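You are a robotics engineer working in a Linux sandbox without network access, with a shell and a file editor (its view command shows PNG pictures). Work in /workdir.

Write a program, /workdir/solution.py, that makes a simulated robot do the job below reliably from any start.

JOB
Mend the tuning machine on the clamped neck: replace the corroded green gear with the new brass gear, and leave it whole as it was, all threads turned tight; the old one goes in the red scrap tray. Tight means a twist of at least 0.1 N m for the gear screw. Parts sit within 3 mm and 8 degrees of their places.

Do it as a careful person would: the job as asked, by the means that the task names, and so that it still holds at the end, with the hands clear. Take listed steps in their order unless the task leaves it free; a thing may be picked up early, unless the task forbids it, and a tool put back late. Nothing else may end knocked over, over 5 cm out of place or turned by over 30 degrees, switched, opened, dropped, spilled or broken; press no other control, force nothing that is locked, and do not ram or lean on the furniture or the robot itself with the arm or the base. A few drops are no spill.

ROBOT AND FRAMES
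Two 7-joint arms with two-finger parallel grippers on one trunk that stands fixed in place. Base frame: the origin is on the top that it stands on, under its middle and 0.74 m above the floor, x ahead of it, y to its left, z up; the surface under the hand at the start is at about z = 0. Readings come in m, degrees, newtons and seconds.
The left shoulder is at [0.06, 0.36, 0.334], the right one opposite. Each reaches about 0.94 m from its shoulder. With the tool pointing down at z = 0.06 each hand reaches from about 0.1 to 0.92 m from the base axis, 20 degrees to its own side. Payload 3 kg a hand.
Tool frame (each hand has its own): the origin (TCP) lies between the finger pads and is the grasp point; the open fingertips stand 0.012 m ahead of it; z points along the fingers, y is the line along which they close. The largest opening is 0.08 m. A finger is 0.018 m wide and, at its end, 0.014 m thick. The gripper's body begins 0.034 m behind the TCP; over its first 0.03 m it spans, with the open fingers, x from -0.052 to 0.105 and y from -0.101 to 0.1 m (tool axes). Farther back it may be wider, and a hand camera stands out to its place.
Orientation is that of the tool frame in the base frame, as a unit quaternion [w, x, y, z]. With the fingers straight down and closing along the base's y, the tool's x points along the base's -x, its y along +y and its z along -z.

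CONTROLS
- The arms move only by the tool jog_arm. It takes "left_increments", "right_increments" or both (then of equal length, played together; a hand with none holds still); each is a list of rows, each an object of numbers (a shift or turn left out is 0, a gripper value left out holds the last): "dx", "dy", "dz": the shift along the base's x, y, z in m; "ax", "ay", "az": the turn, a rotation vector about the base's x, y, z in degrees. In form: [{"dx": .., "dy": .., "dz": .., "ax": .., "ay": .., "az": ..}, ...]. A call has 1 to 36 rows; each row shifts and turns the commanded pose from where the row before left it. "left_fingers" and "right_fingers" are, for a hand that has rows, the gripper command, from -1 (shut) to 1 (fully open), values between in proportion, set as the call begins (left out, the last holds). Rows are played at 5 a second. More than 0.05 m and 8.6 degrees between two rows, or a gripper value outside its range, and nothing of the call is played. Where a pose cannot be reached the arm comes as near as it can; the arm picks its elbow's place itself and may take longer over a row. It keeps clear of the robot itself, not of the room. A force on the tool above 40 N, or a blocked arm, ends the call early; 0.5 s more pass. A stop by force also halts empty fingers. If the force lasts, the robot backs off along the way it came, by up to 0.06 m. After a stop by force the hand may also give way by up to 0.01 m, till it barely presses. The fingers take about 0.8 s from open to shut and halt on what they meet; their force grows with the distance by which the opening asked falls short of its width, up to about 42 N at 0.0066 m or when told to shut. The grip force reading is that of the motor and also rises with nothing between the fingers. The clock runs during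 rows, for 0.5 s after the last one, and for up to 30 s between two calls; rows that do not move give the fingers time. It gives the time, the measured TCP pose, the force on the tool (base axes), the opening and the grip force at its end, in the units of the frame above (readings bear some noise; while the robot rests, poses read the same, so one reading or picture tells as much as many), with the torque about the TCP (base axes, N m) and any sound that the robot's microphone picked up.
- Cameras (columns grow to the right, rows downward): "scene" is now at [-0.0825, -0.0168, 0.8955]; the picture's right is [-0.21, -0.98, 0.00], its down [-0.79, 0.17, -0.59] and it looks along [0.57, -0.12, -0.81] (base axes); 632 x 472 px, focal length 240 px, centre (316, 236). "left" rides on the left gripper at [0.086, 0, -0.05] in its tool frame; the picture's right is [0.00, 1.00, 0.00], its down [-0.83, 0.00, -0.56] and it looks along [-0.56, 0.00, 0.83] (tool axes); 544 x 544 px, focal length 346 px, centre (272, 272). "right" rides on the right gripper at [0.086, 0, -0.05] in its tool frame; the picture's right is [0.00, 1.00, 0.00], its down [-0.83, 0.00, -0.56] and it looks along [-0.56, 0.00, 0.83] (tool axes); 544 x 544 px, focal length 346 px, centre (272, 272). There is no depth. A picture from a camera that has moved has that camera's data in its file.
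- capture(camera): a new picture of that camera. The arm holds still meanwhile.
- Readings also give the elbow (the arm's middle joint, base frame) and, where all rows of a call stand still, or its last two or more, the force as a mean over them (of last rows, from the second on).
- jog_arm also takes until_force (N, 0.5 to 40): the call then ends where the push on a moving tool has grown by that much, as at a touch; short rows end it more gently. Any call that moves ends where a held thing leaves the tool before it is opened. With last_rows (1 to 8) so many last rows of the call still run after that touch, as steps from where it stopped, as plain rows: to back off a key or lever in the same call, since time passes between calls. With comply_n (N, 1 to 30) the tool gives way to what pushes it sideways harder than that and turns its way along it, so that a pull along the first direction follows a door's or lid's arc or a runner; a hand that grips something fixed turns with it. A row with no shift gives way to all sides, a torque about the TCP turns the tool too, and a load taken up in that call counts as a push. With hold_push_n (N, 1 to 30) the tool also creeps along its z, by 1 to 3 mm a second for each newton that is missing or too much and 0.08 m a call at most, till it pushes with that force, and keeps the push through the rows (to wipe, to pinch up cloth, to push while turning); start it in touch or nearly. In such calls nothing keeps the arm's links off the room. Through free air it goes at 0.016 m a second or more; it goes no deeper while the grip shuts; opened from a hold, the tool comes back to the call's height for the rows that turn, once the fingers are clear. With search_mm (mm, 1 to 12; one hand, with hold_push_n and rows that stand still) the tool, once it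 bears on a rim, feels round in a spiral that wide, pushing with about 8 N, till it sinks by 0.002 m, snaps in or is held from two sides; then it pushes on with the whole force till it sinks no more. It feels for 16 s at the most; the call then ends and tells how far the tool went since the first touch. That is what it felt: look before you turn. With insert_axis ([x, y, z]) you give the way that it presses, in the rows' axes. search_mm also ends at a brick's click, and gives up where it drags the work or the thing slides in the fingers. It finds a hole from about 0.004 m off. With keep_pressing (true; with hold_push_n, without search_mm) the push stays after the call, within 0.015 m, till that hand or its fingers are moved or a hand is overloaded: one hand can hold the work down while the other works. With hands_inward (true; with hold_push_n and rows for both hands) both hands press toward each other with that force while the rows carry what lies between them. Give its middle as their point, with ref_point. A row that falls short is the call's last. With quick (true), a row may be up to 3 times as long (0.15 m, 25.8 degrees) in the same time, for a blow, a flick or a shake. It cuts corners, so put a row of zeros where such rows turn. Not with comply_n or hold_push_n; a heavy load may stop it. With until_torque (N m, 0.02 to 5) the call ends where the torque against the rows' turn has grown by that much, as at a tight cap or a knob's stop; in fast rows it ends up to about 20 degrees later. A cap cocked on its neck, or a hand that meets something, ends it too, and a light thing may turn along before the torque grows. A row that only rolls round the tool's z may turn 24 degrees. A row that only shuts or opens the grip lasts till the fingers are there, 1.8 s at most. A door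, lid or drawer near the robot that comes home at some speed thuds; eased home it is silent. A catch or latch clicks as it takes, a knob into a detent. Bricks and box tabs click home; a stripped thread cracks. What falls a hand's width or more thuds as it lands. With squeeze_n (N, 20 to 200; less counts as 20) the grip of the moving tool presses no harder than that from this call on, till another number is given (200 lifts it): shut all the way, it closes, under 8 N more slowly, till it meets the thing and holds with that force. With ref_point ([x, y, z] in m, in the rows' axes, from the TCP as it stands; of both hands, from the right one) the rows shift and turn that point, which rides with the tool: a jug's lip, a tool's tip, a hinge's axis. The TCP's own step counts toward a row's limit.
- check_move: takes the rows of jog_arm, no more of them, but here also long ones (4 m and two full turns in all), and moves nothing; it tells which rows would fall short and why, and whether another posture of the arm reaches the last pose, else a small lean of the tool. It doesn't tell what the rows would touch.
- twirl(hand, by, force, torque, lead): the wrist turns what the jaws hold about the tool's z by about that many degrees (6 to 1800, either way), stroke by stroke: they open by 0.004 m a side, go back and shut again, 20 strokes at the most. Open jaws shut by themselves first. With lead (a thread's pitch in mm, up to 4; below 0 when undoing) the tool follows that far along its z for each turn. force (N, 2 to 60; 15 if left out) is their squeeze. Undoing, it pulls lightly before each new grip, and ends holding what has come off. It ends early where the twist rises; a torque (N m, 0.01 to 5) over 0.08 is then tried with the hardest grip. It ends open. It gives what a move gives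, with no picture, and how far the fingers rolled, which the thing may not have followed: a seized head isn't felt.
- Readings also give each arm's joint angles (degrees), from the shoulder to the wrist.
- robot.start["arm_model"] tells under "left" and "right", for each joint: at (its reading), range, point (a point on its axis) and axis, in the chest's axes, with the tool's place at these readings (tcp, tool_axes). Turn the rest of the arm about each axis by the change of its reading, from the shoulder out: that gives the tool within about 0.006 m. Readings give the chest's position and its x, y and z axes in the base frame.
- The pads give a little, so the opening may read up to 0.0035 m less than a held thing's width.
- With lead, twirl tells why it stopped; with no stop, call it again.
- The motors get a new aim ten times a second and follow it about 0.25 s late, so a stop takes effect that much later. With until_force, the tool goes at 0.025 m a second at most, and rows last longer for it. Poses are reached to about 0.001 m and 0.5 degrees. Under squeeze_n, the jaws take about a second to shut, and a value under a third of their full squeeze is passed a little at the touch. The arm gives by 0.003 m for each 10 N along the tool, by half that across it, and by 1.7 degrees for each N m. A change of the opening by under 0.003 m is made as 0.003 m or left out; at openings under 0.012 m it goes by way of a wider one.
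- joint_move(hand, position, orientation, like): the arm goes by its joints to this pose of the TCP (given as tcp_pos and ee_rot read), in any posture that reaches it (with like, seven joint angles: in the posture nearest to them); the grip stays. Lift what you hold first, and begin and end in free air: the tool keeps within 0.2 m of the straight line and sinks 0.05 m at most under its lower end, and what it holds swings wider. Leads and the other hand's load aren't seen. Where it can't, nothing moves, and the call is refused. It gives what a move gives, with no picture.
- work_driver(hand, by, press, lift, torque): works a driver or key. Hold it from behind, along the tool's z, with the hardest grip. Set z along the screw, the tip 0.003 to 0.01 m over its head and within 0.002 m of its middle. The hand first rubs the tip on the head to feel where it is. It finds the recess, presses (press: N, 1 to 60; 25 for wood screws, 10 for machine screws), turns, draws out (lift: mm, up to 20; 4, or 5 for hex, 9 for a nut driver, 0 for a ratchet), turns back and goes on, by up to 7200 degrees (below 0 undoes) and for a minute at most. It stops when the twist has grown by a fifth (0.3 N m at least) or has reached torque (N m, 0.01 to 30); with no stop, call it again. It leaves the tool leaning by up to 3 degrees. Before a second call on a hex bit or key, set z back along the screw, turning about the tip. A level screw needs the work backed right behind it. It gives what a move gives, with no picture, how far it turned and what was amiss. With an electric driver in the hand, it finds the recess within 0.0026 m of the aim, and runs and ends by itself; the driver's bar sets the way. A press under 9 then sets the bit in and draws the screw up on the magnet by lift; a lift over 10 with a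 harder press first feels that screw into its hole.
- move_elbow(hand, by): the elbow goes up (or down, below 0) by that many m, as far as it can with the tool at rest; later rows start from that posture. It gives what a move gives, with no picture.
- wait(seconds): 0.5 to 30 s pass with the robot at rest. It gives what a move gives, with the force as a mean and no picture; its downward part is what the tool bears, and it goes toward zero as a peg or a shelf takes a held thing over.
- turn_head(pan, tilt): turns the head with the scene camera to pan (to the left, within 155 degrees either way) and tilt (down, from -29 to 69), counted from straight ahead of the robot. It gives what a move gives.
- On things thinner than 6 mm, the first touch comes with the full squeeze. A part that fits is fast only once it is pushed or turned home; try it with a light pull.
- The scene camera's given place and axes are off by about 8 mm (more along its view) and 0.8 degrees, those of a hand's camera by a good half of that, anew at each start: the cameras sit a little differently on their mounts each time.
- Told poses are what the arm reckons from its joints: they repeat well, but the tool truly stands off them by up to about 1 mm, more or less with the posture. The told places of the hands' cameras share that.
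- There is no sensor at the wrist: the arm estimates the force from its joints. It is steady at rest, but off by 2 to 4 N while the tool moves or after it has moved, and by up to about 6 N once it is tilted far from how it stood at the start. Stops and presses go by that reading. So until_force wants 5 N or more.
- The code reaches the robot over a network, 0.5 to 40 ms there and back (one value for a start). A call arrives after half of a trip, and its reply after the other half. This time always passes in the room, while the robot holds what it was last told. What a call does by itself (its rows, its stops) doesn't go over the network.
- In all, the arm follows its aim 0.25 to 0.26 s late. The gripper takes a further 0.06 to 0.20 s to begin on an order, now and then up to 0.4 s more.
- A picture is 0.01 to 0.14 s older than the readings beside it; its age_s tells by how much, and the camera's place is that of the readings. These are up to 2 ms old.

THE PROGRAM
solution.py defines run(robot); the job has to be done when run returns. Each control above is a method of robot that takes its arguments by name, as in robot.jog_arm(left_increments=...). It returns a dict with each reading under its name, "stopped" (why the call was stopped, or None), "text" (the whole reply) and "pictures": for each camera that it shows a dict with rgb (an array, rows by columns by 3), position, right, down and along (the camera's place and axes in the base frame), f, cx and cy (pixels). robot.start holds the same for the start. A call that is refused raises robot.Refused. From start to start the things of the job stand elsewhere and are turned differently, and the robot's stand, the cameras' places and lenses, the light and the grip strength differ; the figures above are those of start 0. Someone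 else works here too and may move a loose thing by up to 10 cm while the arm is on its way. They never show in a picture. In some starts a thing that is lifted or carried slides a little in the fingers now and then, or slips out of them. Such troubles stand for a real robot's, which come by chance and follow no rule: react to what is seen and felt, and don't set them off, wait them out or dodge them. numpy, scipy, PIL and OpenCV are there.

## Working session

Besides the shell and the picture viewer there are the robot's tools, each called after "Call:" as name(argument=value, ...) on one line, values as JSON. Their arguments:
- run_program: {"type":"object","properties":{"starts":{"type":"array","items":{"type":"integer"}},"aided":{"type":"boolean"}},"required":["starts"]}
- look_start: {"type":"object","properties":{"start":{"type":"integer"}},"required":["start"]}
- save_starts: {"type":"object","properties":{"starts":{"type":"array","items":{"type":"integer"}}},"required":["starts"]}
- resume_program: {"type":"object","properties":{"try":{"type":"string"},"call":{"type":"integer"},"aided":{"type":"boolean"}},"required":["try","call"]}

Start 0 reads:
clock: 0.0
left_tcp_pos: [0.6091, 0.0635, 0.3175]
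left_ee_rot: [0.0, 0.0, 1.0, 0.0]
left_force: [0.0, 0.0, 0.0]
left_wrist_torque: [0.0, 0.0, 0.0]
left_finger_gap: 0.08
left_grasp_force: 0.0
left_joint angles: [24.4, 13.8, 4.3, 102.7, -1.1, 63.5, 29.1]
left_elbow: [0.199, 0.29, 0.6211]
right_tcp_pos: [0.3654, -0.3939, 0.3407]
right_ee_rot: [0.001, 0.001, 1.0, 0.002]
right_force: [0.0, 0.0, 0.0]
right_wrist_torque: [0.0, 0.0, 0.0]
right_finger_gap: 0.08
right_grasp_force: 0.0
right_joint angles: [-5.6, -45.6, -0.7, 157.5, -0.4, 68.0, -5.9]
right_elbow: [-0.1079, -0.344, 0.6139]
chest position: [-0.0002, 0.0001, 0.3339]
chest axes: [[1.0, 0.0, 0.0], [0.0, 1.0, 0.0], [0.0, 0.0, 1.0]]
head pan, tilt: [-12.2, 54.0]
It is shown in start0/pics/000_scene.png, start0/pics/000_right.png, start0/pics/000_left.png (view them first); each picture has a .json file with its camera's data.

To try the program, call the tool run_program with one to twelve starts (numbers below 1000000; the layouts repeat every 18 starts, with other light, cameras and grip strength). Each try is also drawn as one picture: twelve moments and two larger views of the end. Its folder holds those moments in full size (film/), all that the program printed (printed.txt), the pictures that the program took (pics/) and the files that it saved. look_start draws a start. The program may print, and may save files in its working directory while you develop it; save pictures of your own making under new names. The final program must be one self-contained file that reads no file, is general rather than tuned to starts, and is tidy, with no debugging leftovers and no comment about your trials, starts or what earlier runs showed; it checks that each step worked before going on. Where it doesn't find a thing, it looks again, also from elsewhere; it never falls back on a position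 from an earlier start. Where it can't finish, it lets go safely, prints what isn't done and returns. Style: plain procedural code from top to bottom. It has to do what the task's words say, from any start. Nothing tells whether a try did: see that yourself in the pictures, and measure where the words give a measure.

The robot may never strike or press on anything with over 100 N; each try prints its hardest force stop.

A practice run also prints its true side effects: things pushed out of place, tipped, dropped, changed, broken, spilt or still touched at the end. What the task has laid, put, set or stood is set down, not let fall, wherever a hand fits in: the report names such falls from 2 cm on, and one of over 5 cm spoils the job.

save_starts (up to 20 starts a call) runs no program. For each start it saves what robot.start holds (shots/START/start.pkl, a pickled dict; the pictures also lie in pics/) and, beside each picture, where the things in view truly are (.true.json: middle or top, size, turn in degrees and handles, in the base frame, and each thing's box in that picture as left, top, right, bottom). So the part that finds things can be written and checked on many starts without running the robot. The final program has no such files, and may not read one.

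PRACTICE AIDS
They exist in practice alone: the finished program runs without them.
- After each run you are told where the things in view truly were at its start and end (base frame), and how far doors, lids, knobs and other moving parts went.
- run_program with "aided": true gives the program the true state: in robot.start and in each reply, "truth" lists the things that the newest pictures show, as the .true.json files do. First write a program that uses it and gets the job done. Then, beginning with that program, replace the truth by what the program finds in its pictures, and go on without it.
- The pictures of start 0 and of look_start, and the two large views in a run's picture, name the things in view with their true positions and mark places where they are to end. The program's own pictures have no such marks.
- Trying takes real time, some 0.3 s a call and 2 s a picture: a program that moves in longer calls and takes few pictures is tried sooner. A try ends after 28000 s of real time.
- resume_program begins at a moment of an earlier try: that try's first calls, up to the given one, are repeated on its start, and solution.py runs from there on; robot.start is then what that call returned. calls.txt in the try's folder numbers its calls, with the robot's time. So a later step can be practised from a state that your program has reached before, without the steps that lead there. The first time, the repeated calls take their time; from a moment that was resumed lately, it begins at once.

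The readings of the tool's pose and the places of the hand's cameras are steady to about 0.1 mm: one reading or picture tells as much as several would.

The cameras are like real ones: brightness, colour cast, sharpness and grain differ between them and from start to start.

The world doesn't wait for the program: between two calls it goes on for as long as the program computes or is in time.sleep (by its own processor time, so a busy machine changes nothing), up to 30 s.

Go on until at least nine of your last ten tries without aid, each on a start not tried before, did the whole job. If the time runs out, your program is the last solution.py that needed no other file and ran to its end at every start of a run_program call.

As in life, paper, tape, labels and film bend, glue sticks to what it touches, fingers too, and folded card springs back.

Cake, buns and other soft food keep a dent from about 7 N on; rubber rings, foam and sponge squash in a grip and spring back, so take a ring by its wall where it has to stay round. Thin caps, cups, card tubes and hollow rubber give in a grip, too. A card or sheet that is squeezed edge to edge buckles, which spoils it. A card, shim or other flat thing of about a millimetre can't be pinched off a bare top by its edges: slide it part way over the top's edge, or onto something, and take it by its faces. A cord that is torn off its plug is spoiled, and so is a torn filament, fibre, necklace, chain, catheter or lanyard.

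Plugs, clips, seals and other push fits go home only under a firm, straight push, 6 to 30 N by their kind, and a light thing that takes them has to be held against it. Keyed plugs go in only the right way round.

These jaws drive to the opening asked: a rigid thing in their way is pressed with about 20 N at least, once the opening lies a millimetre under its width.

```bash
cd /workdir; ls -laR . | head -50; cat start0/pics/*.json; nproc; free -g; python3 -c "import sys, numpy, scipy, cv2, PIL; print(sys.version, numpy.__version__, scipy.__version__, cv2.__version__, PIL.__version__)"
```

```text
.:
total 16
drwxr-xr-x  4 agent agent 4096 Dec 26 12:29 .
drwxr-xr-x 22 root  root  4096 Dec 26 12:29 ..
drwxr-xr-x  2 agent agent 4096 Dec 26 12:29 pics
drwxr-xr-x  3 agent agent 4096 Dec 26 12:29 start0

./pics:
total 8
drwxr-xr-x 2 agent agent 4096 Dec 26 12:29 .
drwxr-xr-x 4 agent agent 4096 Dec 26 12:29 ..

./start0:
total 12
drwxr-xr-x 3 agent agent 4096 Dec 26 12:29 .
drwxr-xr-x 4 agent agent 4096 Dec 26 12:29 ..
drwxr-xr-x 2 agent agent 4096 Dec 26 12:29 pics

./start0/pics:
total 1224
drwxr-xr-x 2 agent agent   4096 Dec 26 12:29 .
drwxr-xr-x 3 agent agent   4096 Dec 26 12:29 ..
-rw-r--r-- 1 agent agent    196 Jan  1  1970 000_left.json
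-rw-r--r-- 1 agent agent 390254 Jan  1  1970 000_left.png
-rw-r--r-- 1 agent agent    196 Jan  1  1970 000_right.json
-rw-r--r-- 1 agent agent 408118 Jan  1  1970 000_right.png
-rw-r--r-- 1 agent agent    200 Jan  1  1970 000_scene.json
-rw-r--r-- 1 agent agent 429383 Jan  1  1970 000_scene.png
{"position": [0.5231, 0.0633, 0.3673], "right": [0.0005, 1.0, -0.0016], "down": [0.8263, 0.0004, 0.5632], "along": [0.5632, -0.0015, -0.8263], "f": 346.1, "cx": 272.0, "cy": 272.0, "age_s": 0.036}{"position": [0.2797, -0.3944, 0.3898], "right": [0.0007, 1.0, 0.0018], "down": [0.8254, -0.0016, 0.5645], "along": [0.5644, 0.0011, -0.8254], "f": 346.1, "cx": 272.0, "cy": 272.0, "age_s": 0.022}{"position": [-0.0825, -0.0168, 0.8955], "right": [-0.212, -0.9773, 0.0], "down": [-0.7903, 0.1715, -0.5882], "along": [0.5748, -0.1247, -0.8087], "f": 240.3, "cx": 316.0, "cy": 236.0, "age_s": 0.024}2
               total        used        free      shared  buff/cache   available
Mem:               3           0           3           0           0           3
Swap:              0           0           0
3.13.15 (main, Aug  5 2026, 12:25:43) [GCC 15.3.0] 2.3.5 1.16.1 4.12.0 12.3.0
```

View /workdir/start0/pics/000_scene.png

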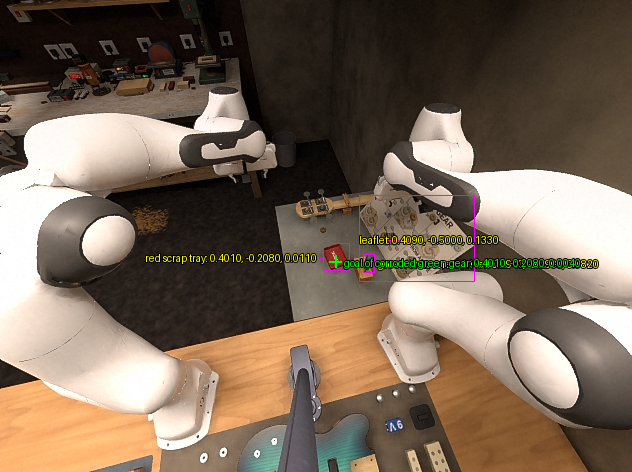

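View /workdir/start0/pics/000_left.png

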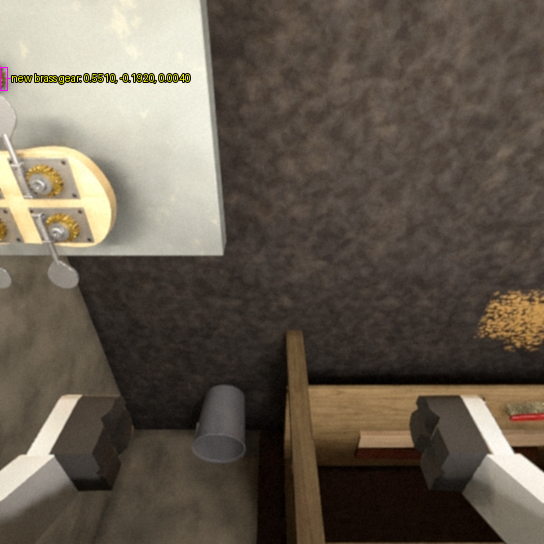

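View /workdir/start0/pics/000_right.png

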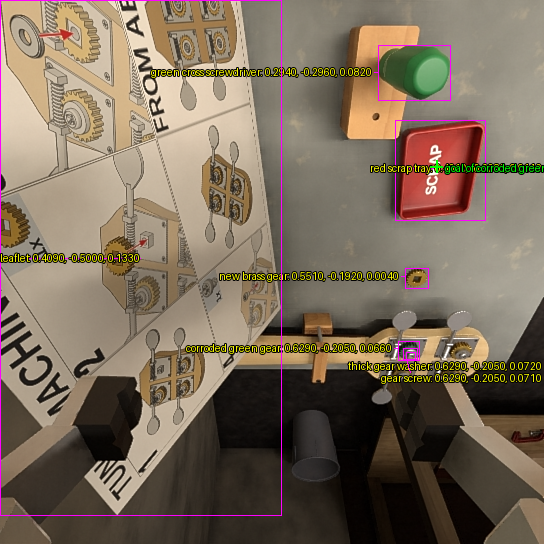

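Call:
save_starts(starts=[0,1,2,3,4,5,6,7,8,9,10,11,12,13,14,15,16,17])

```text
shots/0: start.pkl, pics/000_scene.true.json, pics/000_right.true.json, pics/000_left.true.json
shots/1: start.pkl, pics/000_scene.true.json, pics/000_right.true.json, pics/000_left.true.json
shots/2: start.pkl, pics/000_scene.true.json, pics/000_right.true.json, pics/000_left.true.json
shots/3: start.pkl, pics/000_scene.true.json, pics/000_right.true.json, pics/000_left.true.json
shots/4: start.pkl, pics/000_scene.true.json, pics/000_right.true.json, pics/000_left.true.json
shots/5: start.pkl, pics/000_scene.true.json, pics/000_right.true.json, pics/000_left.true.json
shots/6: start.pkl, pics/000_scene.true.json, pics/000_right.true.json, pics/000_left.true.json
shots/7: start.pkl, pics/000_scene.true.json, pics/000_right.true.json, pics/000_left.true.json
shots/8: start.pkl, pics/000_scene.true.json, pics/000_right.true.json, pics/000_left.true.json
shots/9: start.pkl, pics/000_scene.true.json, pics/000_right.true.json, pics/000_left.true.json
shots/10: start.pkl, pics/000_scene.true.json, pics/000_right.true.json, pics/000_left.true.json
shots/11: start.pkl, pics/000_scene.true.json, pics/000_right.true.json, pics/000_left.true.json
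shots/12: start.pkl, pics/000_scene.true.json, pics/000_right.true.json, pics/000_left.true.json
shots/13: start.pkl, pics/000_scene.true.json, pics/000_right.true.json, pics/000_left.true.json
shots/14: start.pkl, pics/000_scene.true.json, pics/000_right.true.json, pics/000_left.true.json
shots/15: start.pkl, pics/000_scene.true.json, pics/000_right.true.json, pics/000_left.true.json
shots/16: start.pkl, pics/000_scene.true.json, pics/000_right.true.json, pics/000_left.true.json
shots/17: start.pkl, pics/000_scene.true.json, pics/000_right.true.json, pics/000_left.true.json
```

```bash
cd /workdir; ls -R shots/0; cat shots/0/pics/*.true.json; python3 -c "
import pickle
s=pickle.load(open('shots/0/start.pkl','rb'))
for k,v in s.items():
    if k=='pictures':
        for c,p in v.items(): print(c,{a:(b if a!='rgb' else b.shape) for a,b in p.items()})
    else: print(k,':',v)
"
```

```text
shots/0:
pics
start.pkl

shots/0/pics:
000_left.json
000_left.png
000_left.true.json
000_right.json
000_right.png
000_right.true.json
000_scene.json
000_scene.png
000_scene.true.json
{"time_s": 0.0, "things": [{"name": "new brass gear", "centre": [0.551, -0.192, 0.004], "size": [0.028, 0.028, 0.008], "yaw": -3.0, "tilt": 0, "foot_top_z": [0.0, 0.008], "box": [0, 67, 7, 90]}, {"name": "thick gear washer", "centre": [0.629, -0.205, 0.072], "size": [0.018, 0.017, 0.004], "yaw": 180.0, "tilt": 0, "foot_top_z": [0.07, 0.074]}, {"name": "gear screw", "centre": [0.629, -0.205, 0.071], "size": [0.011, 0.011, 0.013], "yaw": -180.0, "tilt": 0, "foot_top_z": [0.065, 0.078]}, {"name": "corroded green gear", "centre": [0.629, -0.205, 0.066], "size": [0.028, 0.028, 0.008], "yaw": 180.0, "tilt": 0, "foot_top_z": [0.062, 0.07]}, {"name": "tray", "top": [0.401, -0.208, 0.004], "size": [0.094, 0.074], "yaw":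 -172.0}, {"name": "green cross screwdriver", "centre": [0.294, -0.296, 0.082], "size": [0.029, 0.025, 0.155], "yaw": -180.0, "tilt": 1, "foot_top_z": [0.004, 0.159]}, {"name": "leaflet", "centre": [0.409, -0.5, 0.133], "size": [0.42, 0.193, 0.265], "yaw": -173.0, "tilt": 0, "foot_top_z": [0.0, 0.265]}, {"name": "red scrap tray", "centre": [0.401, -0.208, 0.011], "size": [0.1, 0.08, 0.022], "yaw": -172.0, "tilt": 0, "foot_top_z": [0.0, 0.022]}]}{"time_s": 0.0, "things": [{"name": "new brass gear", "centre": [0.551, -0.192, 0.004], "size": [0.028, 0.028, 0.008], "yaw": -3.0, "tilt": 0, "foot_top_z": [0.0, 0.008], "box": [405, 268, 428, 288]}, {"name": "thick gear washer", "centre": [0.629, -0.205, 0.072], "size": [0.018, 0.017, 0.004], "yaw": 180.0, "tilt": 0, "foot_top_z": [0.07, 0.074], "box": [403, 348, 417, 359]}, {"name": "gear screw", "centre": [0.629, -0.205, 0.071], "size": [0.011, 0.011, 0.013], "yaw": -180.0, "tilt": 0, "foot_top_z": [0.065, 0.078], "box": [406, 352, 415, 359]}, {"name": "corroded green gear", "centre": [0.629, -0.205, 0.066], "size": [0.028, 0.028, 0.008], "yaw": 180.0, "tilt": 0, "foot_top_z": [0.062, 0.07], "box": [398, 341, 419, 360]}, {"name": "tray", "top": [0.401, -0.208, 0.004], "size": [0.094, 0.074], "yaw": -172.0}, {"name": "green cross screwdriver", "centre": [0.294, -0.296, 0.082], "size": [0.029, 0.025, 0.155], "yaw": -180.0, "tilt": 1, "foot_top_z": [0.004, 0.159], "box": [378, 45, 450, 100]}, {"name": "leaflet", "centre": [0.409, -0.5, 0.133], "size": [0.42, 0.193, 0.265], "yaw": -173.0, "tilt": 0, "foot_top_z": [0.0, 0.265], "box": [0, 0, 281, 515]}, {"name": "red scrap tray", "centre": [0.401, -0.208, 0.011], "size": [0.1, 0.08, 0.022], "yaw": -172.0, "tilt": 0, "foot_top_z": [0.0, 0.022], "box": [395, 120, 485, 220]}]}{"time_s":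 0.0, "things": [{"name": "new brass gear", "centre": [0.551, -0.192, 0.004], "size": [0.028, 0.028, 0.008], "yaw": -3.0, "tilt": 0, "foot_top_z": [0.0, 0.008]}, {"name": "thick gear washer", "centre": [0.629, -0.205, 0.072], "size": [0.018, 0.017, 0.004], "yaw": 180.0, "tilt": 0, "foot_top_z": [0.07, 0.074]}, {"name": "gear screw", "centre": [0.629, -0.205, 0.071], "size": [0.011, 0.011, 0.013], "yaw": -180.0, "tilt": 0, "foot_top_z": [0.065, 0.078]}, {"name": "corroded green gear", "centre": [0.629, -0.205, 0.066], "size": [0.028, 0.028, 0.008], "yaw": 180.0, "tilt": 0, "foot_top_z": [0.062, 0.07]}, {"name": "tray", "top": [0.401, -0.208, 0.004], "size": [0.094, 0.074], "yaw": -172.0}, {"name": "green cross screwdriver", "centre": [0.294, -0.296, 0.082], "size": [0.029, 0.025, 0.155], "yaw": -180.0, "tilt": 1, "foot_top_z": [0.004, 0.159], "box": [363, 254, 374, 272]}, {"name": "leaflet", "centre": [0.409, -0.5, 0.133], "size": [0.42, 0.193, 0.265], "yaw": -173.0, "tilt": 0, "foot_top_z": [0.0, 0.265], "box": [359, 195, 474, 281]}, {"name": "red scrap tray", "centre": [0.401, -0.208, 0.011], "size": [0.1, 0.08, 0.022], "yaw": -172.0, "tilt": 0, "foot_top_z": [0.0, 0.022], "box": [323, 243, 349, 270]}]}stopped : None
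text : clock: 0.0
left_tcp_pos: [0.6091, 0.0635, 0.3175]
left_ee_rot: [0.0, 0.0, 1.0, 0.0]
left_force: [0.0, 0.0, 0.0]
left_wrist_torque: [0.0, 0.0, 0.0]
left_finger_gap: 0.08
left_grasp_force: 0.0
left_joint angles: [24.4, 13.8, 4.3, 102.7, -1.1, 63.5, 29.1]
left_elbow: [0.199, 0.29, 0.6211]
right_tcp_pos: [0.3654, -0.3939, 0.3407]
right_ee_rot: [0.001, 0.001, 1.0, 0.002]
right_force: [0.0, 0.0, 0.0]
right_wrist_torque: [0.0, 0.0, 0.0]
right_finger_gap: 0.08
right_grasp_force: 0.0
right_joint angles: [-5.6, -45.6, -0.7, 157.5, -0.4, 68.0, -5.9]
right_elbow: [-0.1079, -0.344, 0.6139]
chest position: [-0.0002, 0.0001, 0.3339]
chest axes: [[1.0, 0.0, 0.0], [0.0, 1.0, 0.0], [0.0, 0.0, 1.0]]
head pan, tilt: [-12.2, 54.0]
clock : 0.0
left_tcp_pos : [0.6091, 0.0635, 0.3175]
left_ee_rot : [0.0, 0.0, 1.0, 0.0]
left_force : [0.0, 0.0, 0.0]
left_wrist_torque : [0.0, 0.0, 0.0]
left_finger_gap : 0.08
left_grasp_force : 0.0
left_joint angles : [24.4, 13.8, 4.3, 102.7, -1.1, 63.5, 29.1]
left_elbow : [0.199, 0.29, 0.6211]
right_tcp_pos : [0.3654, -0.3939, 0.3407]
right_ee_rot : [0.001, 0.001, 1.0, 0.002]
right_force : [0.0, 0.0, 0.0]
right_wrist_torque : [0.0, 0.0, 0.0]
right_finger_gap : 0.08
right_grasp_force : 0.0
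right_joint angles : [-5.6, -45.6, -0.7, 157.5, -0.4, 68.0, -5.9]
right_elbow : [-0.1079, -0.344, 0.6139]
chest position : [-0.0002, 0.0001, 0.3339]
chest axes : [[1.0, 0.0, 0.0], [0.0, 1.0, 0.0], [0.0, 0.0, 1.0]]
head pan, tilt : [-12.2, 54.0]
scene {'position': array([-0.0825, -0.0168,  0.8955]), 'right': array([-0.212 , -0.9773,  0.    ]), 'down': array([-0.7903,  0.1715, -0.5882]), 'along': array([ 0.5748, -0.1247, -0.8087]), 'f': 240.3, 'cx': 316.0, 'cy': 236.0, 'age_s': 0.024, 'rgb': (472, 632, 3)}
right {'position': array([ 0.2797, -0.3944,  0.3898]), 'right': array([7.0e-04, 1.0e+00, 1.8e-03]), 'down': array([ 0.8254, -0.0016,  0.5645]), 'along': array([ 0.5644,  0.0011, -0.8254]), 'f': 346.1, 'cx': 272.0, 'cy': 272.0, 'age_s': 0.022, 'rgb': (544, 544, 3)}
left {'position': array([0.5231, 0.0633, 0.3673]), 'right': array([ 5.0e-04,  1.0e+00, -1.6e-03]), 'down': array([8.263e-01, 4.000e-04, 5.632e-01]), 'along': array([ 0.5632, -0.0015, -0.8263]), 'f': 346.1, 'cx': 272.0, 'cy': 272.0, 'age_s': 0.036, 'rgb': (544, 544, 3)}
arm_model : {'left': {'at': [24.42, 13.77, 4.3, 102.68, -1.15, 63.55, 29.06], 'range': [[-164.0, 164.0], [-99.0, 99.0], [-164.0, 164.0], [6.0, 174.0], [-164.0, 164.0], [-33.0, 179.0], [-209.0, 119.0]], 'point': [[0.06, 0.36, 0.0], [0.06, 0.36, 0.0], [0.1285, 0.3289, 0.307], [0.1987, 0.2902, 0.2874], [0.532, 0.1065, 0.1905], [0.532, 0.1065, 0.1905], [0.609, 0.0637, 0.0835]], 'axis': [[0.0, 0.0, -1.0], [0.4134, 0.9105, 0.0], [-0.2167, 0.0984, -0.9713], [0.4786, 0.8778, -0.0179], [-0.7825, 0.4357, 0.4447], [0.4865, 0.8737, 0.0001], [-0.0007, 0.0004, 1.0]], 'slides': [False, False, False, False, False, False, False], 'tcp': [0.6091, 0.0636, -0.0165], 'tool_axes': [[-1.0, 0.0008, -0.0007], [0.0008, 1.0, -0.0004], [0.0007, -0.0004, -1.0]]}, 'right': {'at':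 [-5.65, -45.65, -0.71, 157.5, -0.36, 68.03, -5.95], 'range': [[-164.0, 164.0], [-99.0, 99.0], [-164.0, 164.0], [6.0, 174.0], [-164.0, 164.0], [-33.0, 179.0], [-209.0, 119.0]], 'point': [[0.06, -0.36, 0.0], [0.06, -0.36, 0.0], [-0.1649, -0.3378, 0.2209], [-0.1076, -0.3445, 0.2799], [0.2774, -0.3853, 0.2135], [0.2774, -0.3853, 0.2135], [0.3651, -0.3942, 0.1067]], 'axis': [[0.0, 0.0, 1.0], [0.0984, 0.9951, 0.0], [-0.7116, 0.0704, 0.6991], [0.107, 0.9942, 0.0089], [0.9231, -0.0961, -0.3723], [0.1047, 0.9945, 0.003], [0.0023, 0.0028, -1.0]], 'slides': [False, False, False, False, False, False, False], 'tcp': [0.3654, -0.3939, 0.0067], 'tool_axes': [[-1.0, 0.0011, -0.0023], [0.0011, 1.0, 0.0028], [0.0023, 0.0028, -1.0]]}}
```

```bash
cd /workdir; python3 -c "
import pickle,json
for i in range(18):
    s=pickle.load(open(f'shots/{i}/start.pkl','rb'))
    print('==',i,s['left_tcp_pos'],s['left_ee_rot'],s['right_tcp_pos'],s['right_ee_rot'],s['head pan, tilt'], s['chest position'])
    t=json.load(open(f'shots/{i}/pics/000_scene.true.json'))
    for th in t['things']:
        print('   ',th['name'],th.get('centre',th.get('top')),th['size'],th['yaw'],th.get('tilt'),th.get('foot_top_z'))
"
python3 -c "
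from PIL import Image
import numpy as np
for cam,(w,h) in dict(scene=(632,472),right=(544,544),left=(544,544)).items():
  for k in range(2):
    im=Image.new('RGB',(w*3,h*3))
    for j in range(9):
        im.paste(Image.open(f'/workdir/shots/{k*9+j}/pics/000_{cam}.png'),((j%3)*w,(j//3)*h))
    im.save(f'/tmp/m_{cam}_{k}.png')
"
```

```text
== 0 [0.6091, 0.0635, 0.3175] [0.0, 0.0, 1.0, 0.0] [0.3654, -0.3939, 0.3407] [0.001, 0.001, 1.0, 0.002] [-12.2, 54.0] [-0.0002, 0.0001, 0.3339]
    new brass gear [0.551, -0.192, 0.004] [0.028, 0.028, 0.008] -3.0 0 [0.0, 0.008]
    thick gear washer [0.629, -0.205, 0.072] [0.018, 0.017, 0.004] 180.0 0 [0.07, 0.074]
    gear screw [0.629, -0.205, 0.071] [0.011, 0.011, 0.013] -180.0 0 [0.065, 0.078]
    corroded green gear [0.629, -0.205, 0.066] [0.028, 0.028, 0.008] 180.0 0 [0.062, 0.07]
    tray [0.401, -0.208, 0.004] [0.094, 0.074] -172.0 None None
    green cross screwdriver [0.294, -0.296, 0.082] [0.029, 0.025, 0.155] -180.0 1 [0.004, 0.159]
    leaflet [0.409, -0.5, 0.133] [0.42, 0.193, 0.265] -173.0 0 [0.0, 0.265]
    red scrap tray [0.401, -0.208, 0.011] [0.1, 0.08, 0.022] -172.0 0 [0.0, 0.022]
== 1 [0.5541, 0.0797, 0.3187] [0.0, 0.0, 1.0, 0.0] [0.5319, -0.391, 0.3712] [0.0, 0.0, 1.0, 0.0] [-10.2, 54.5] [-0.0, -0.0001, 0.3341]
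    new brass gear [0.37, -0.052, 0.004] [0.028, 0.028, 0.008] 5.0 0 [0.0, 0.008]
    thick gear washer [0.629, -0.105, 0.072] [0.018, 0.017, 0.004] 180.0 0 [0.07, 0.074]
    gear screw [0.629, -0.105, 0.071] [0.011, 0.011, 0.013] 180.0 0 [0.065, 0.078]
    corroded green gear [0.629, -0.105, 0.066] [0.028, 0.028, 0.008] 180.0 0 [0.062, 0.07]
    tray [0.453, -0.189, 0.004] [0.094, 0.074] -41.0 None None
    leaflet [0.396, -0.396, 0.133] [0.42, 0.193, 0.265] 177.0 0 [0.0, 0.265]
    green cross screwdriver [0.294, -0.196, 0.082] [0.029, 0.025, 0.155] 180.0 1 [0.004, 0.159]
    red scrap tray [0.453, -0.189, 0.011] [0.1, 0.08, 0.022] -41.0 0 [0.0, 0.022]
== 2 [0.6033, 0.1679, 0.3481] [0.0, 0.0, 1.0, 0.0] [0.5262, -0.3352, 0.318] [-0.001, 0.0, 1.0, 0.001] [-2.5, 54.9] [0.0001, 0.0001, 0.334]
    new brass gear [0.412, -0.12, 0.004] [0.028, 0.028, 0.008] -79.0 0 [0.0, 0.008]
    thick gear washer [0.629, -0.105, 0.072] [0.018, 0.017, 0.004] 180.0 0 [0.07, 0.074]
    gear screw [0.629, -0.105, 0.071] [0.011, 0.011, 0.013] -180.0 0 [0.065, 0.078]
    corroded green gear [0.629, -0.105, 0.066] [0.028, 0.028, 0.008] 180.0 0 [0.062, 0.07]
    tray [0.549, -0.138, 0.004] [0.094, 0.074] 63.0 None None
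    leaflet [0.396, -0.371, 0.133] [0.42, 0.193, 0.265] -178.0 0 [0.0, 0.265]
    green cross screwdriver [0.294, -0.196, 0.082] [0.029, 0.025, 0.155] -180.0 1 [0.004, 0.159]
    red scrap tray [0.549, -0.138, 0.011] [0.1, 0.08, 0.022] 63.0 0 [0.0, 0.022]
== 3 [0.6753, 0.159, 0.3518] [0.0, 0.0, 1.0, 0.0] [0.4897, -0.3874, 0.3086] [0.0, 0.0, 1.0, 0.0] [-6.6, 55.3] [0.0001, -0.0001, 0.3341]
    new brass gear [0.527, -0.196, 0.004] [0.028, 0.028, 0.008] 164.0 0 [0.0, 0.008]
    thick gear washer [0.629, -0.105, 0.072] [0.018, 0.017, 0.004] 180.0 0 [0.07, 0.074]
    corroded green gear [0.629, -0.105, 0.066] [0.028, 0.028, 0.008] 180.0 0 [0.062, 0.07]
    tray [0.396, -0.074, 0.004] [0.094, 0.074] 155.0 None None
    leaflet [0.416, -0.4, 0.133] [0.42, 0.193, 0.265] 179.0 0 [0.0, 0.265]
    green cross screwdriver [0.294, -0.196, 0.082] [0.029, 0.025, 0.155] -180.0 1 [0.004, 0.159]
    red scrap tray [0.396, -0.074, 0.011] [0.1, 0.08, 0.022] 155.0 0 [0.0, 0.022]
== 4 [0.5405, 0.1268, 0.3554] [0.0, 0.0, 1.0, 0.0] [0.485, -0.3331, 0.3785] [0.001, -0.001, 1.0, -0.001] [-1.5, 55.0] [-0.0, 0.0, 0.3341]
    new brass gear [0.404, -0.166, 0.004] [0.028, 0.028, 0.008] -76.0 0 [0.0, 0.008]
    thick gear washer [0.629, -0.105, 0.072] [0.018, 0.017, 0.004] 180.0 0 [0.07, 0.074]
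    gear screw [0.629, -0.105, 0.071] [0.011, 0.011, 0.013] -180.0 0 [0.065, 0.078]
    corroded green gear [0.629, -0.105, 0.066] [0.028, 0.028, 0.008] 180.0 0 [0.062, 0.07]
    tray [0.518, -0.063, 0.004] [0.094, 0.074] -99.0 None None
    leaflet [0.396, -0.421, 0.133] [0.42, 0.193, 0.265] 177.0 0 [0.0, 0.265]
    green cross screwdriver [0.294, -0.196, 0.082] [0.029, 0.025, 0.155] -180.0 1 [0.004, 0.159]
    red scrap tray [0.518, -0.063, 0.011] [0.1, 0.08, 0.022] -99.0 0 [0.0, 0.022]
== 5 [0.5558, 0.1124, 0.318] [0.0, 0.0, 1.0, 0.0] [0.4694, -0.3334, 0.3289] [-0.001, 0.0, 1.0, 0.0] [-5.2, 52.3] [-0.0, -0.0001, 0.3341]
    new brass gear [0.46, -0.129, 0.004] [0.028, 0.028, 0.008] -46.0 0 [0.0, 0.008]
    thick gear washer [0.629, -0.105, 0.072] [0.018, 0.017, 0.004] 180.0 0 [0.07, 0.074]
    gear screw [0.629, -0.105, 0.071] [0.011, 0.011, 0.013] -180.0 0 [0.065, 0.078]
    corroded green gear [0.629, -0.105, 0.066] [0.028, 0.028, 0.008] 180.0 0 [0.062, 0.07]
    tray [0.498, -0.03, 0.004] [0.094, 0.074] -4.0 None None
    leaflet [0.394, -0.39, 0.133] [0.42, 0.193, 0.265] 175.0 0 [0.0, 0.265]
    green cross screwdriver [0.294, -0.196, 0.082] [0.029, 0.025, 0.155] -180.0 1 [0.004, 0.159]
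    red scrap tray [0.498, -0.03, 0.011] [0.1, 0.08, 0.022] -4.0 0 [0.0, 0.022]
== 6 [0.6275, 0.0232, 0.2993] [0.0, 0.0, 1.0, 0.0] [0.3841, -0.506, 0.3012] [0.0, 0.0, 1.0, 0.0] [-22.6, 51.5] [-0.0, -0.0, 0.3339]
    new brass gear [0.505, -0.35, 0.004] [0.028, 0.028, 0.008] -76.0 0 [0.0, 0.008]
    thick gear washer [0.579, -0.255, 0.072] [0.018, 0.017, 0.004] 180.0 0 [0.07, 0.074]
    gear screw [0.579, -0.255, 0.071] [0.011, 0.011, 0.013] -180.0 0 [0.065, 0.078]
    corroded green gear [0.579, -0.255, 0.066] [0.028, 0.028, 0.008] 180.0 0 [0.062, 0.07]
    tray [0.502, -0.21, 0.004] [0.094, 0.074] -56.0 None None
    leaflet [0.349, -0.589, 0.133] [0.42, 0.193, 0.265] 174.0 0 [0.0, 0.265]
    green cross screwdriver [0.244, -0.346, 0.082] [0.029, 0.025, 0.155] -180.0 1 [0.004, 0.159]
    red scrap tray [0.502, -0.21, 0.011] [0.1, 0.08, 0.022] -56.0 0 [0.0, 0.022]
== 7 [0.5551, 0.178, 0.3245] [0.0, 0.0, 1.0, 0.0] [0.5824, -0.2968, 0.3339] [0.0, 0.0, 1.0, 0.0] [1.5, 54.1] [-0.0, 0.0001, 0.3339]
    new brass gear [0.428, 0.011, 0.004] [0.028, 0.028, 0.008] 40.0 0 [0.0, 0.008]
    thick gear washer [0.629, -0.055, 0.072] [0.018, 0.017, 0.004] 180.0 0 [0.07, 0.074]
    gear screw [0.629, -0.055, 0.071] [0.011, 0.011, 0.013] -180.0 0 [0.065, 0.078]
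    corroded green gear [0.629, -0.055, 0.066] [0.028, 0.028, 0.008] 180.0 0 [0.062, 0.07]
    tray [0.55, -0.005, 0.004] [0.094, 0.074] 96.0 None None
    leaflet [0.388, -0.391, 0.133] [0.42, 0.193, 0.265] -179.0 0 [0.0, 0.265]
    red scrap tray [0.55, -0.005, 0.011] [0.1, 0.08, 0.022] 96.0 0 [0.0, 0.022]
    green cross screwdriver [0.294, -0.146, 0.082] [0.029, 0.025, 0.155] -180.0 1 [0.004, 0.159]
== 8 [0.6396, 0.1736, 0.3526] [-0.001, -0.001, 1.0, -0.001] [0.5178, -0.3221, 0.3463] [-0.001, 0.001, 1.0, 0.0] [-5.7, 52.8] [0.0001, 0.0001, 0.334]
    new brass gear [0.54, -0.189, 0.004] [0.028, 0.028, 0.008] -133.0 0 [0.0, 0.008]
    thick gear washer [0.629, -0.105, 0.072] [0.018, 0.017, 0.004] 180.0 0 [0.07, 0.074]
    gear screw [0.629, -0.105, 0.071] [0.011, 0.011, 0.013] -180.0 0 [0.065, 0.078]
    corroded green gear [0.629, -0.105, 0.066] [0.028, 0.028, 0.008] 180.0 0 [0.062, 0.07]
    tray [0.501, 0.005, 0.004] [0.094, 0.074] 54.0 None None
    leaflet [0.411, -0.388, 0.133] [0.42, 0.193, 0.265] -171.0 0 [0.0, 0.265]
    green cross screwdriver [0.294, -0.196, 0.082] [0.029, 0.025, 0.155] -180.0 1 [0.004, 0.159]
    red scrap tray [0.501, 0.005, 0.011] [0.1, 0.08, 0.022] 54.0 0 [0.0, 0.022]
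== 9 [0.5293, 0.1833, 0.3307] [-0.001, 0.001, 1.0, 0.0] [0.5299, -0.2779, 0.3802] [0.0, -0.001, 1.0, 0.0] [9.2, 56.9] [-0.0001, -0.0001, 0.3339]
    new brass gear [0.538, 0.01, 0.004] [0.028, 0.028, 0.008] 160.0 0 [0.0, 0.008]
    thick gear washer [0.629, -0.055, 0.072] [0.018, 0.017, 0.004] 180.0 0 [0.07, 0.074]
    gear screw [0.629, -0.055, 0.071] [0.011, 0.011, 0.013] -180.0 0 [0.065, 0.078]
    corroded green gear [0.629, -0.055, 0.066] [0.028, 0.028, 0.008] 180.0 0 [0.062, 0.07]
    tray [0.442, -0.009, 0.004] [0.094, 0.074] -57.0 None None
    leaflet [0.389, -0.344, 0.133] [0.42, 0.193, 0.265] -178.0 0 [0.0, 0.265]
    green cross screwdriver [0.294, -0.146, 0.082] [0.029, 0.025, 0.155] -180.0 1 [0.004, 0.159]
    red scrap tray [0.442, -0.009, 0.011] [0.1, 0.08, 0.022] -57.0 0 [0.0, 0.022]
== 10 [0.6332, 0.1612, 0.3261] [0.0, 0.0, 1.0, 0.0] [0.4572, -0.3365, 0.3496] [0.0, 0.0, 1.0, 0.0] [-20.0, 44.4] [0.0001, 0.0, 0.3341]
    new brass gear [0.45, -0.111, 0.004] [0.028, 0.028, 0.008] -108.0 0 [0.0, 0.008]
    thick gear washer [0.629, -0.105, 0.072] [0.018, 0.017, 0.004] 180.0 0 [0.07, 0.074]
    gear screw [0.629, -0.105, 0.071] [0.011, 0.011, 0.013] -180.0 0 [0.065, 0.078]
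    corroded green gear [0.629, -0.105, 0.066] [0.028, 0.028, 0.008] 180.0 0 [0.062, 0.07]
    tray [0.559, -0.082, 0.004] [0.094, 0.074] 2.0 None None
    leaflet [0.4, -0.375, 0.133] [0.42, 0.193, 0.265] -178.0 0 [0.0, 0.265]
    green cross screwdriver [0.294, -0.196, 0.082] [0.029, 0.025, 0.155] -180.0 1 [0.004, 0.159]
    red scrap tray [0.559, -0.082, 0.011] [0.1, 0.08, 0.022] 2.0 0 [0.0, 0.022]
== 11 [0.5414, 0.2211, 0.3639] [0.0, 0.001, 1.0, 0.0] [0.6059, -0.3117, 0.3331] [0.0, 0.0, 1.0, 0.0] [-2.4, 53.9] [-0.0001, 0.0, 0.3343]
    new brass gear [0.512, -0.116, 0.004] [0.028, 0.028, 0.008] 18.0 0 [0.0, 0.008]
    thick gear washer [0.629, -0.055, 0.072] [0.018, 0.017, 0.004] 180.0 0 [0.07, 0.074]
    gear screw [0.629, -0.055, 0.071] [0.011, 0.011, 0.013] 180.0 0 [0.065, 0.078]
    corroded green gear [0.629, -0.055, 0.066] [0.028, 0.028, 0.008] 180.0 0 [0.062, 0.07]
    tray [0.419, 0.024, 0.004] [0.094, 0.074] 69.0 None None
    leaflet [0.399, -0.345, 0.133] [0.42, 0.193, 0.265] -178.0 0 [0.0, 0.265]
    green cross screwdriver [0.294, -0.146, 0.082] [0.029, 0.025, 0.155] 180.0 1 [0.004, 0.159]
    red scrap tray [0.419, 0.024, 0.011] [0.1, 0.08, 0.022] 69.0 0 [0.0, 0.022]
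== 12 [0.6086, 0.1731, 0.2976] [0.0, 0.0, 1.0, 0.0] [0.4854, -0.3498, 0.3741] [0.0, 0.0, 1.0, -0.001] [-6.1, 55.3] [0.0001, 0.0002, 0.3339]
    new brass gear [0.504, -0.039, 0.004] [0.028, 0.028, 0.008] -168.0 0 [0.0, 0.008]
    thick gear washer [0.629, -0.105, 0.072] [0.018, 0.017, 0.004] 180.0 0 [0.07, 0.074]
    gear screw [0.629, -0.105, 0.071] [0.011, 0.011, 0.013] -180.0 0 [0.065, 0.078]
    corroded green gear [0.629, -0.105, 0.066] [0.028, 0.028, 0.008] 180.0 0 [0.062, 0.07]
    tray [0.362, -0.08, 0.004] [0.094, 0.074] 180.0 None None
    leaflet [0.408, -0.37, 0.133] [0.42, 0.193, 0.265] -168.0 0 [0.0, 0.265]
    green cross screwdriver [0.294, -0.196, 0.082] [0.029, 0.025, 0.155] -180.0 1 [0.004, 0.159]
== 13 [0.6274, 0.1289, 0.3603] [0.0, 0.0, 1.0, 0.0] [0.5387, -0.3249, 0.306] [0.0, 0.0, 1.0, 0.0] [1.5, 47.3] [-0.0001, 0.0, 0.3341]
    new brass gear [0.525, -0.06, 0.004] [0.028, 0.028, 0.008] -15.0 0 [0.0, 0.008]
    thick gear washer [0.629, -0.105, 0.072] [0.018, 0.017, 0.004] 180.0 0 [0.07, 0.074]
    gear screw [0.629, -0.105, 0.071] [0.011, 0.011, 0.013] -180.0 0 [0.065, 0.078]
    corroded green gear [0.629, -0.105, 0.066] [0.028, 0.028, 0.008] 180.0 0 [0.062, 0.07]
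    tray [0.49, -0.176, 0.004] [0.094, 0.074] -92.0 None None
    leaflet [0.404, -0.384, 0.133] [0.42, 0.193, 0.265] -178.0 0 [0.0, 0.265]
    green cross screwdriver [0.294, -0.196, 0.082] [0.029, 0.025, 0.155] -180.0 1 [0.004, 0.159]
    red scrap tray [0.49, -0.176, 0.011] [0.1, 0.08, 0.022] -92.0 0 [0.0, 0.022]
== 14 [0.6225, 0.1118, 0.2856] [0.0, 0.0, 1.0, 0.0] [0.4879, -0.3137, 0.3585] [0.0, 0.0, 1.0, 0.0] [-16.1, 56.6] [-0.0001, 0.0001, 0.334]
    new brass gear [0.473, -0.031, 0.004] [0.028, 0.028, 0.008] -173.0 0 [0.0, 0.008]
    thick gear washer [0.629, -0.105, 0.072] [0.018, 0.017, 0.004] 180.0 0 [0.07, 0.074]
    gear screw [0.629, -0.105, 0.071] [0.011, 0.011, 0.013] -180.0 0 [0.065, 0.078]
    corroded green gear [0.629, -0.105, 0.066] [0.028, 0.028, 0.008] 180.0 0 [0.062, 0.07]
    tray [0.362, -0.08, 0.004] [0.094, 0.074] 180.0 None None
    leaflet [0.399, -0.354, 0.133] [0.42, 0.193, 0.265] 179.0 0 [0.0, 0.265]
    green cross screwdriver [0.294, -0.196, 0.082] [0.029, 0.025, 0.155] -180.0 1 [0.004, 0.159]
    red scrap tray [0.362, -0.08, 0.011] [0.1, 0.08, 0.022] 180.0 0 [0.0, 0.022]
== 15 [0.5942, 0.1798, 0.2818] [0.0, 0.0, 1.0, 0.0] [0.5229, -0.2766, 0.3363] [0.0, 0.001, 1.0, 0.0] [-6.4, 55.3] [-0.0, -0.0001, 0.334]
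    new brass gear [0.509, -0.03, 0.004] [0.028, 0.028, 0.008] -175.0 0 [0.0, 0.008]
    thick gear washer [0.629, -0.105, 0.072] [0.018, 0.017, 0.004] 180.0 0 [0.07, 0.074]
    gear screw [0.629, -0.105, 0.071] [0.011, 0.011, 0.013] 180.0 0 [0.065, 0.078]
    corroded green gear [0.629, -0.105, 0.066] [0.028, 0.028, 0.008] 180.0 0 [0.062, 0.07]
    tray [0.362, -0.08, 0.004] [0.094, 0.074] 180.0 None None
    leaflet [0.406, -0.404, 0.133] [0.42, 0.193, 0.265] 172.0 0 [0.0, 0.265]
    green cross screwdriver [0.294, -0.196, 0.082] [0.029, 0.025, 0.155] 180.0 1 [0.004, 0.159]
    red scrap tray [0.362, -0.08, 0.011] [0.1, 0.08, 0.022] 180.0 0 [0.0, 0.022]
== 16 [0.5658, 0.2016, 0.3649] [0.0, 0.0, 1.0, 0.0] [0.4964, -0.2593, 0.2861] [0.0, 0.0, 1.0, 0.0] [-10.4, 55.7] [0.0, -0.0, 0.3336]
    new brass gear [0.485, -0.031, 0.004] [0.028, 0.028, 0.008] 24.0 0 [0.0, 0.008]
    thick gear washer [0.629, -0.105, 0.072] [0.018, 0.017, 0.004] 180.0 0 [0.07, 0.074]
    gear screw [0.629, -0.105, 0.071] [0.011, 0.011, 0.013] 180.0 0 [0.065, 0.078]
    corroded green gear [0.629, -0.105, 0.066] [0.028, 0.028, 0.008] 180.0 0 [0.062, 0.07]
    tray [0.362, -0.08, 0.004] [0.094, 0.074] 180.0 None None
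    leaflet [0.405, -0.367, 0.133] [0.42, 0.193, 0.265] 173.0 0 [0.0, 0.265]
    green cross screwdriver [0.294, -0.196, 0.082] [0.029, 0.025, 0.155] 180.0 1 [0.004, 0.159]
    red scrap tray [0.362, -0.08, 0.011] [0.1, 0.08, 0.022] 180.0 0 [0.0, 0.022]
== 17 [0.5875, 0.1307, 0.286] [0.0, -0.002, 1.0, -0.001] [0.484, -0.3637, 0.3754] [-0.001, -0.001, 1.0, -0.001] [-9.3, 54.0] [-0.0, -0.0, 0.334]
    new brass gear [0.422, -0.13, 0.004] [0.028, 0.028, 0.008] 55.0 0 [0.0, 0.008]
    thick gear washer [0.629, -0.105, 0.072] [0.018, 0.017, 0.004] 180.0 0 [0.07, 0.074]
    gear screw [0.629, -0.105, 0.071] [0.011, 0.011, 0.013] -180.0 0 [0.065, 0.078]
    corroded green gear [0.629, -0.105, 0.066] [0.028, 0.028, 0.008] 180.0 0 [0.062, 0.07]
    tray [0.523, -0.031, 0.004] [0.094, 0.074] -70.0 None None
    leaflet [0.405, -0.405, 0.133] [0.42, 0.193, 0.265] 173.0 0 [0.0, 0.265]
    red scrap tray [0.523, -0.031, 0.011] [0.1, 0.08, 0.022] -70.0 0 [0.0, 0.022]
    green cross screwdriver [0.294, -0.196, 0.082] [0.029, 0.025, 0.155] -180.0 1 [0.004, 0.159]
```

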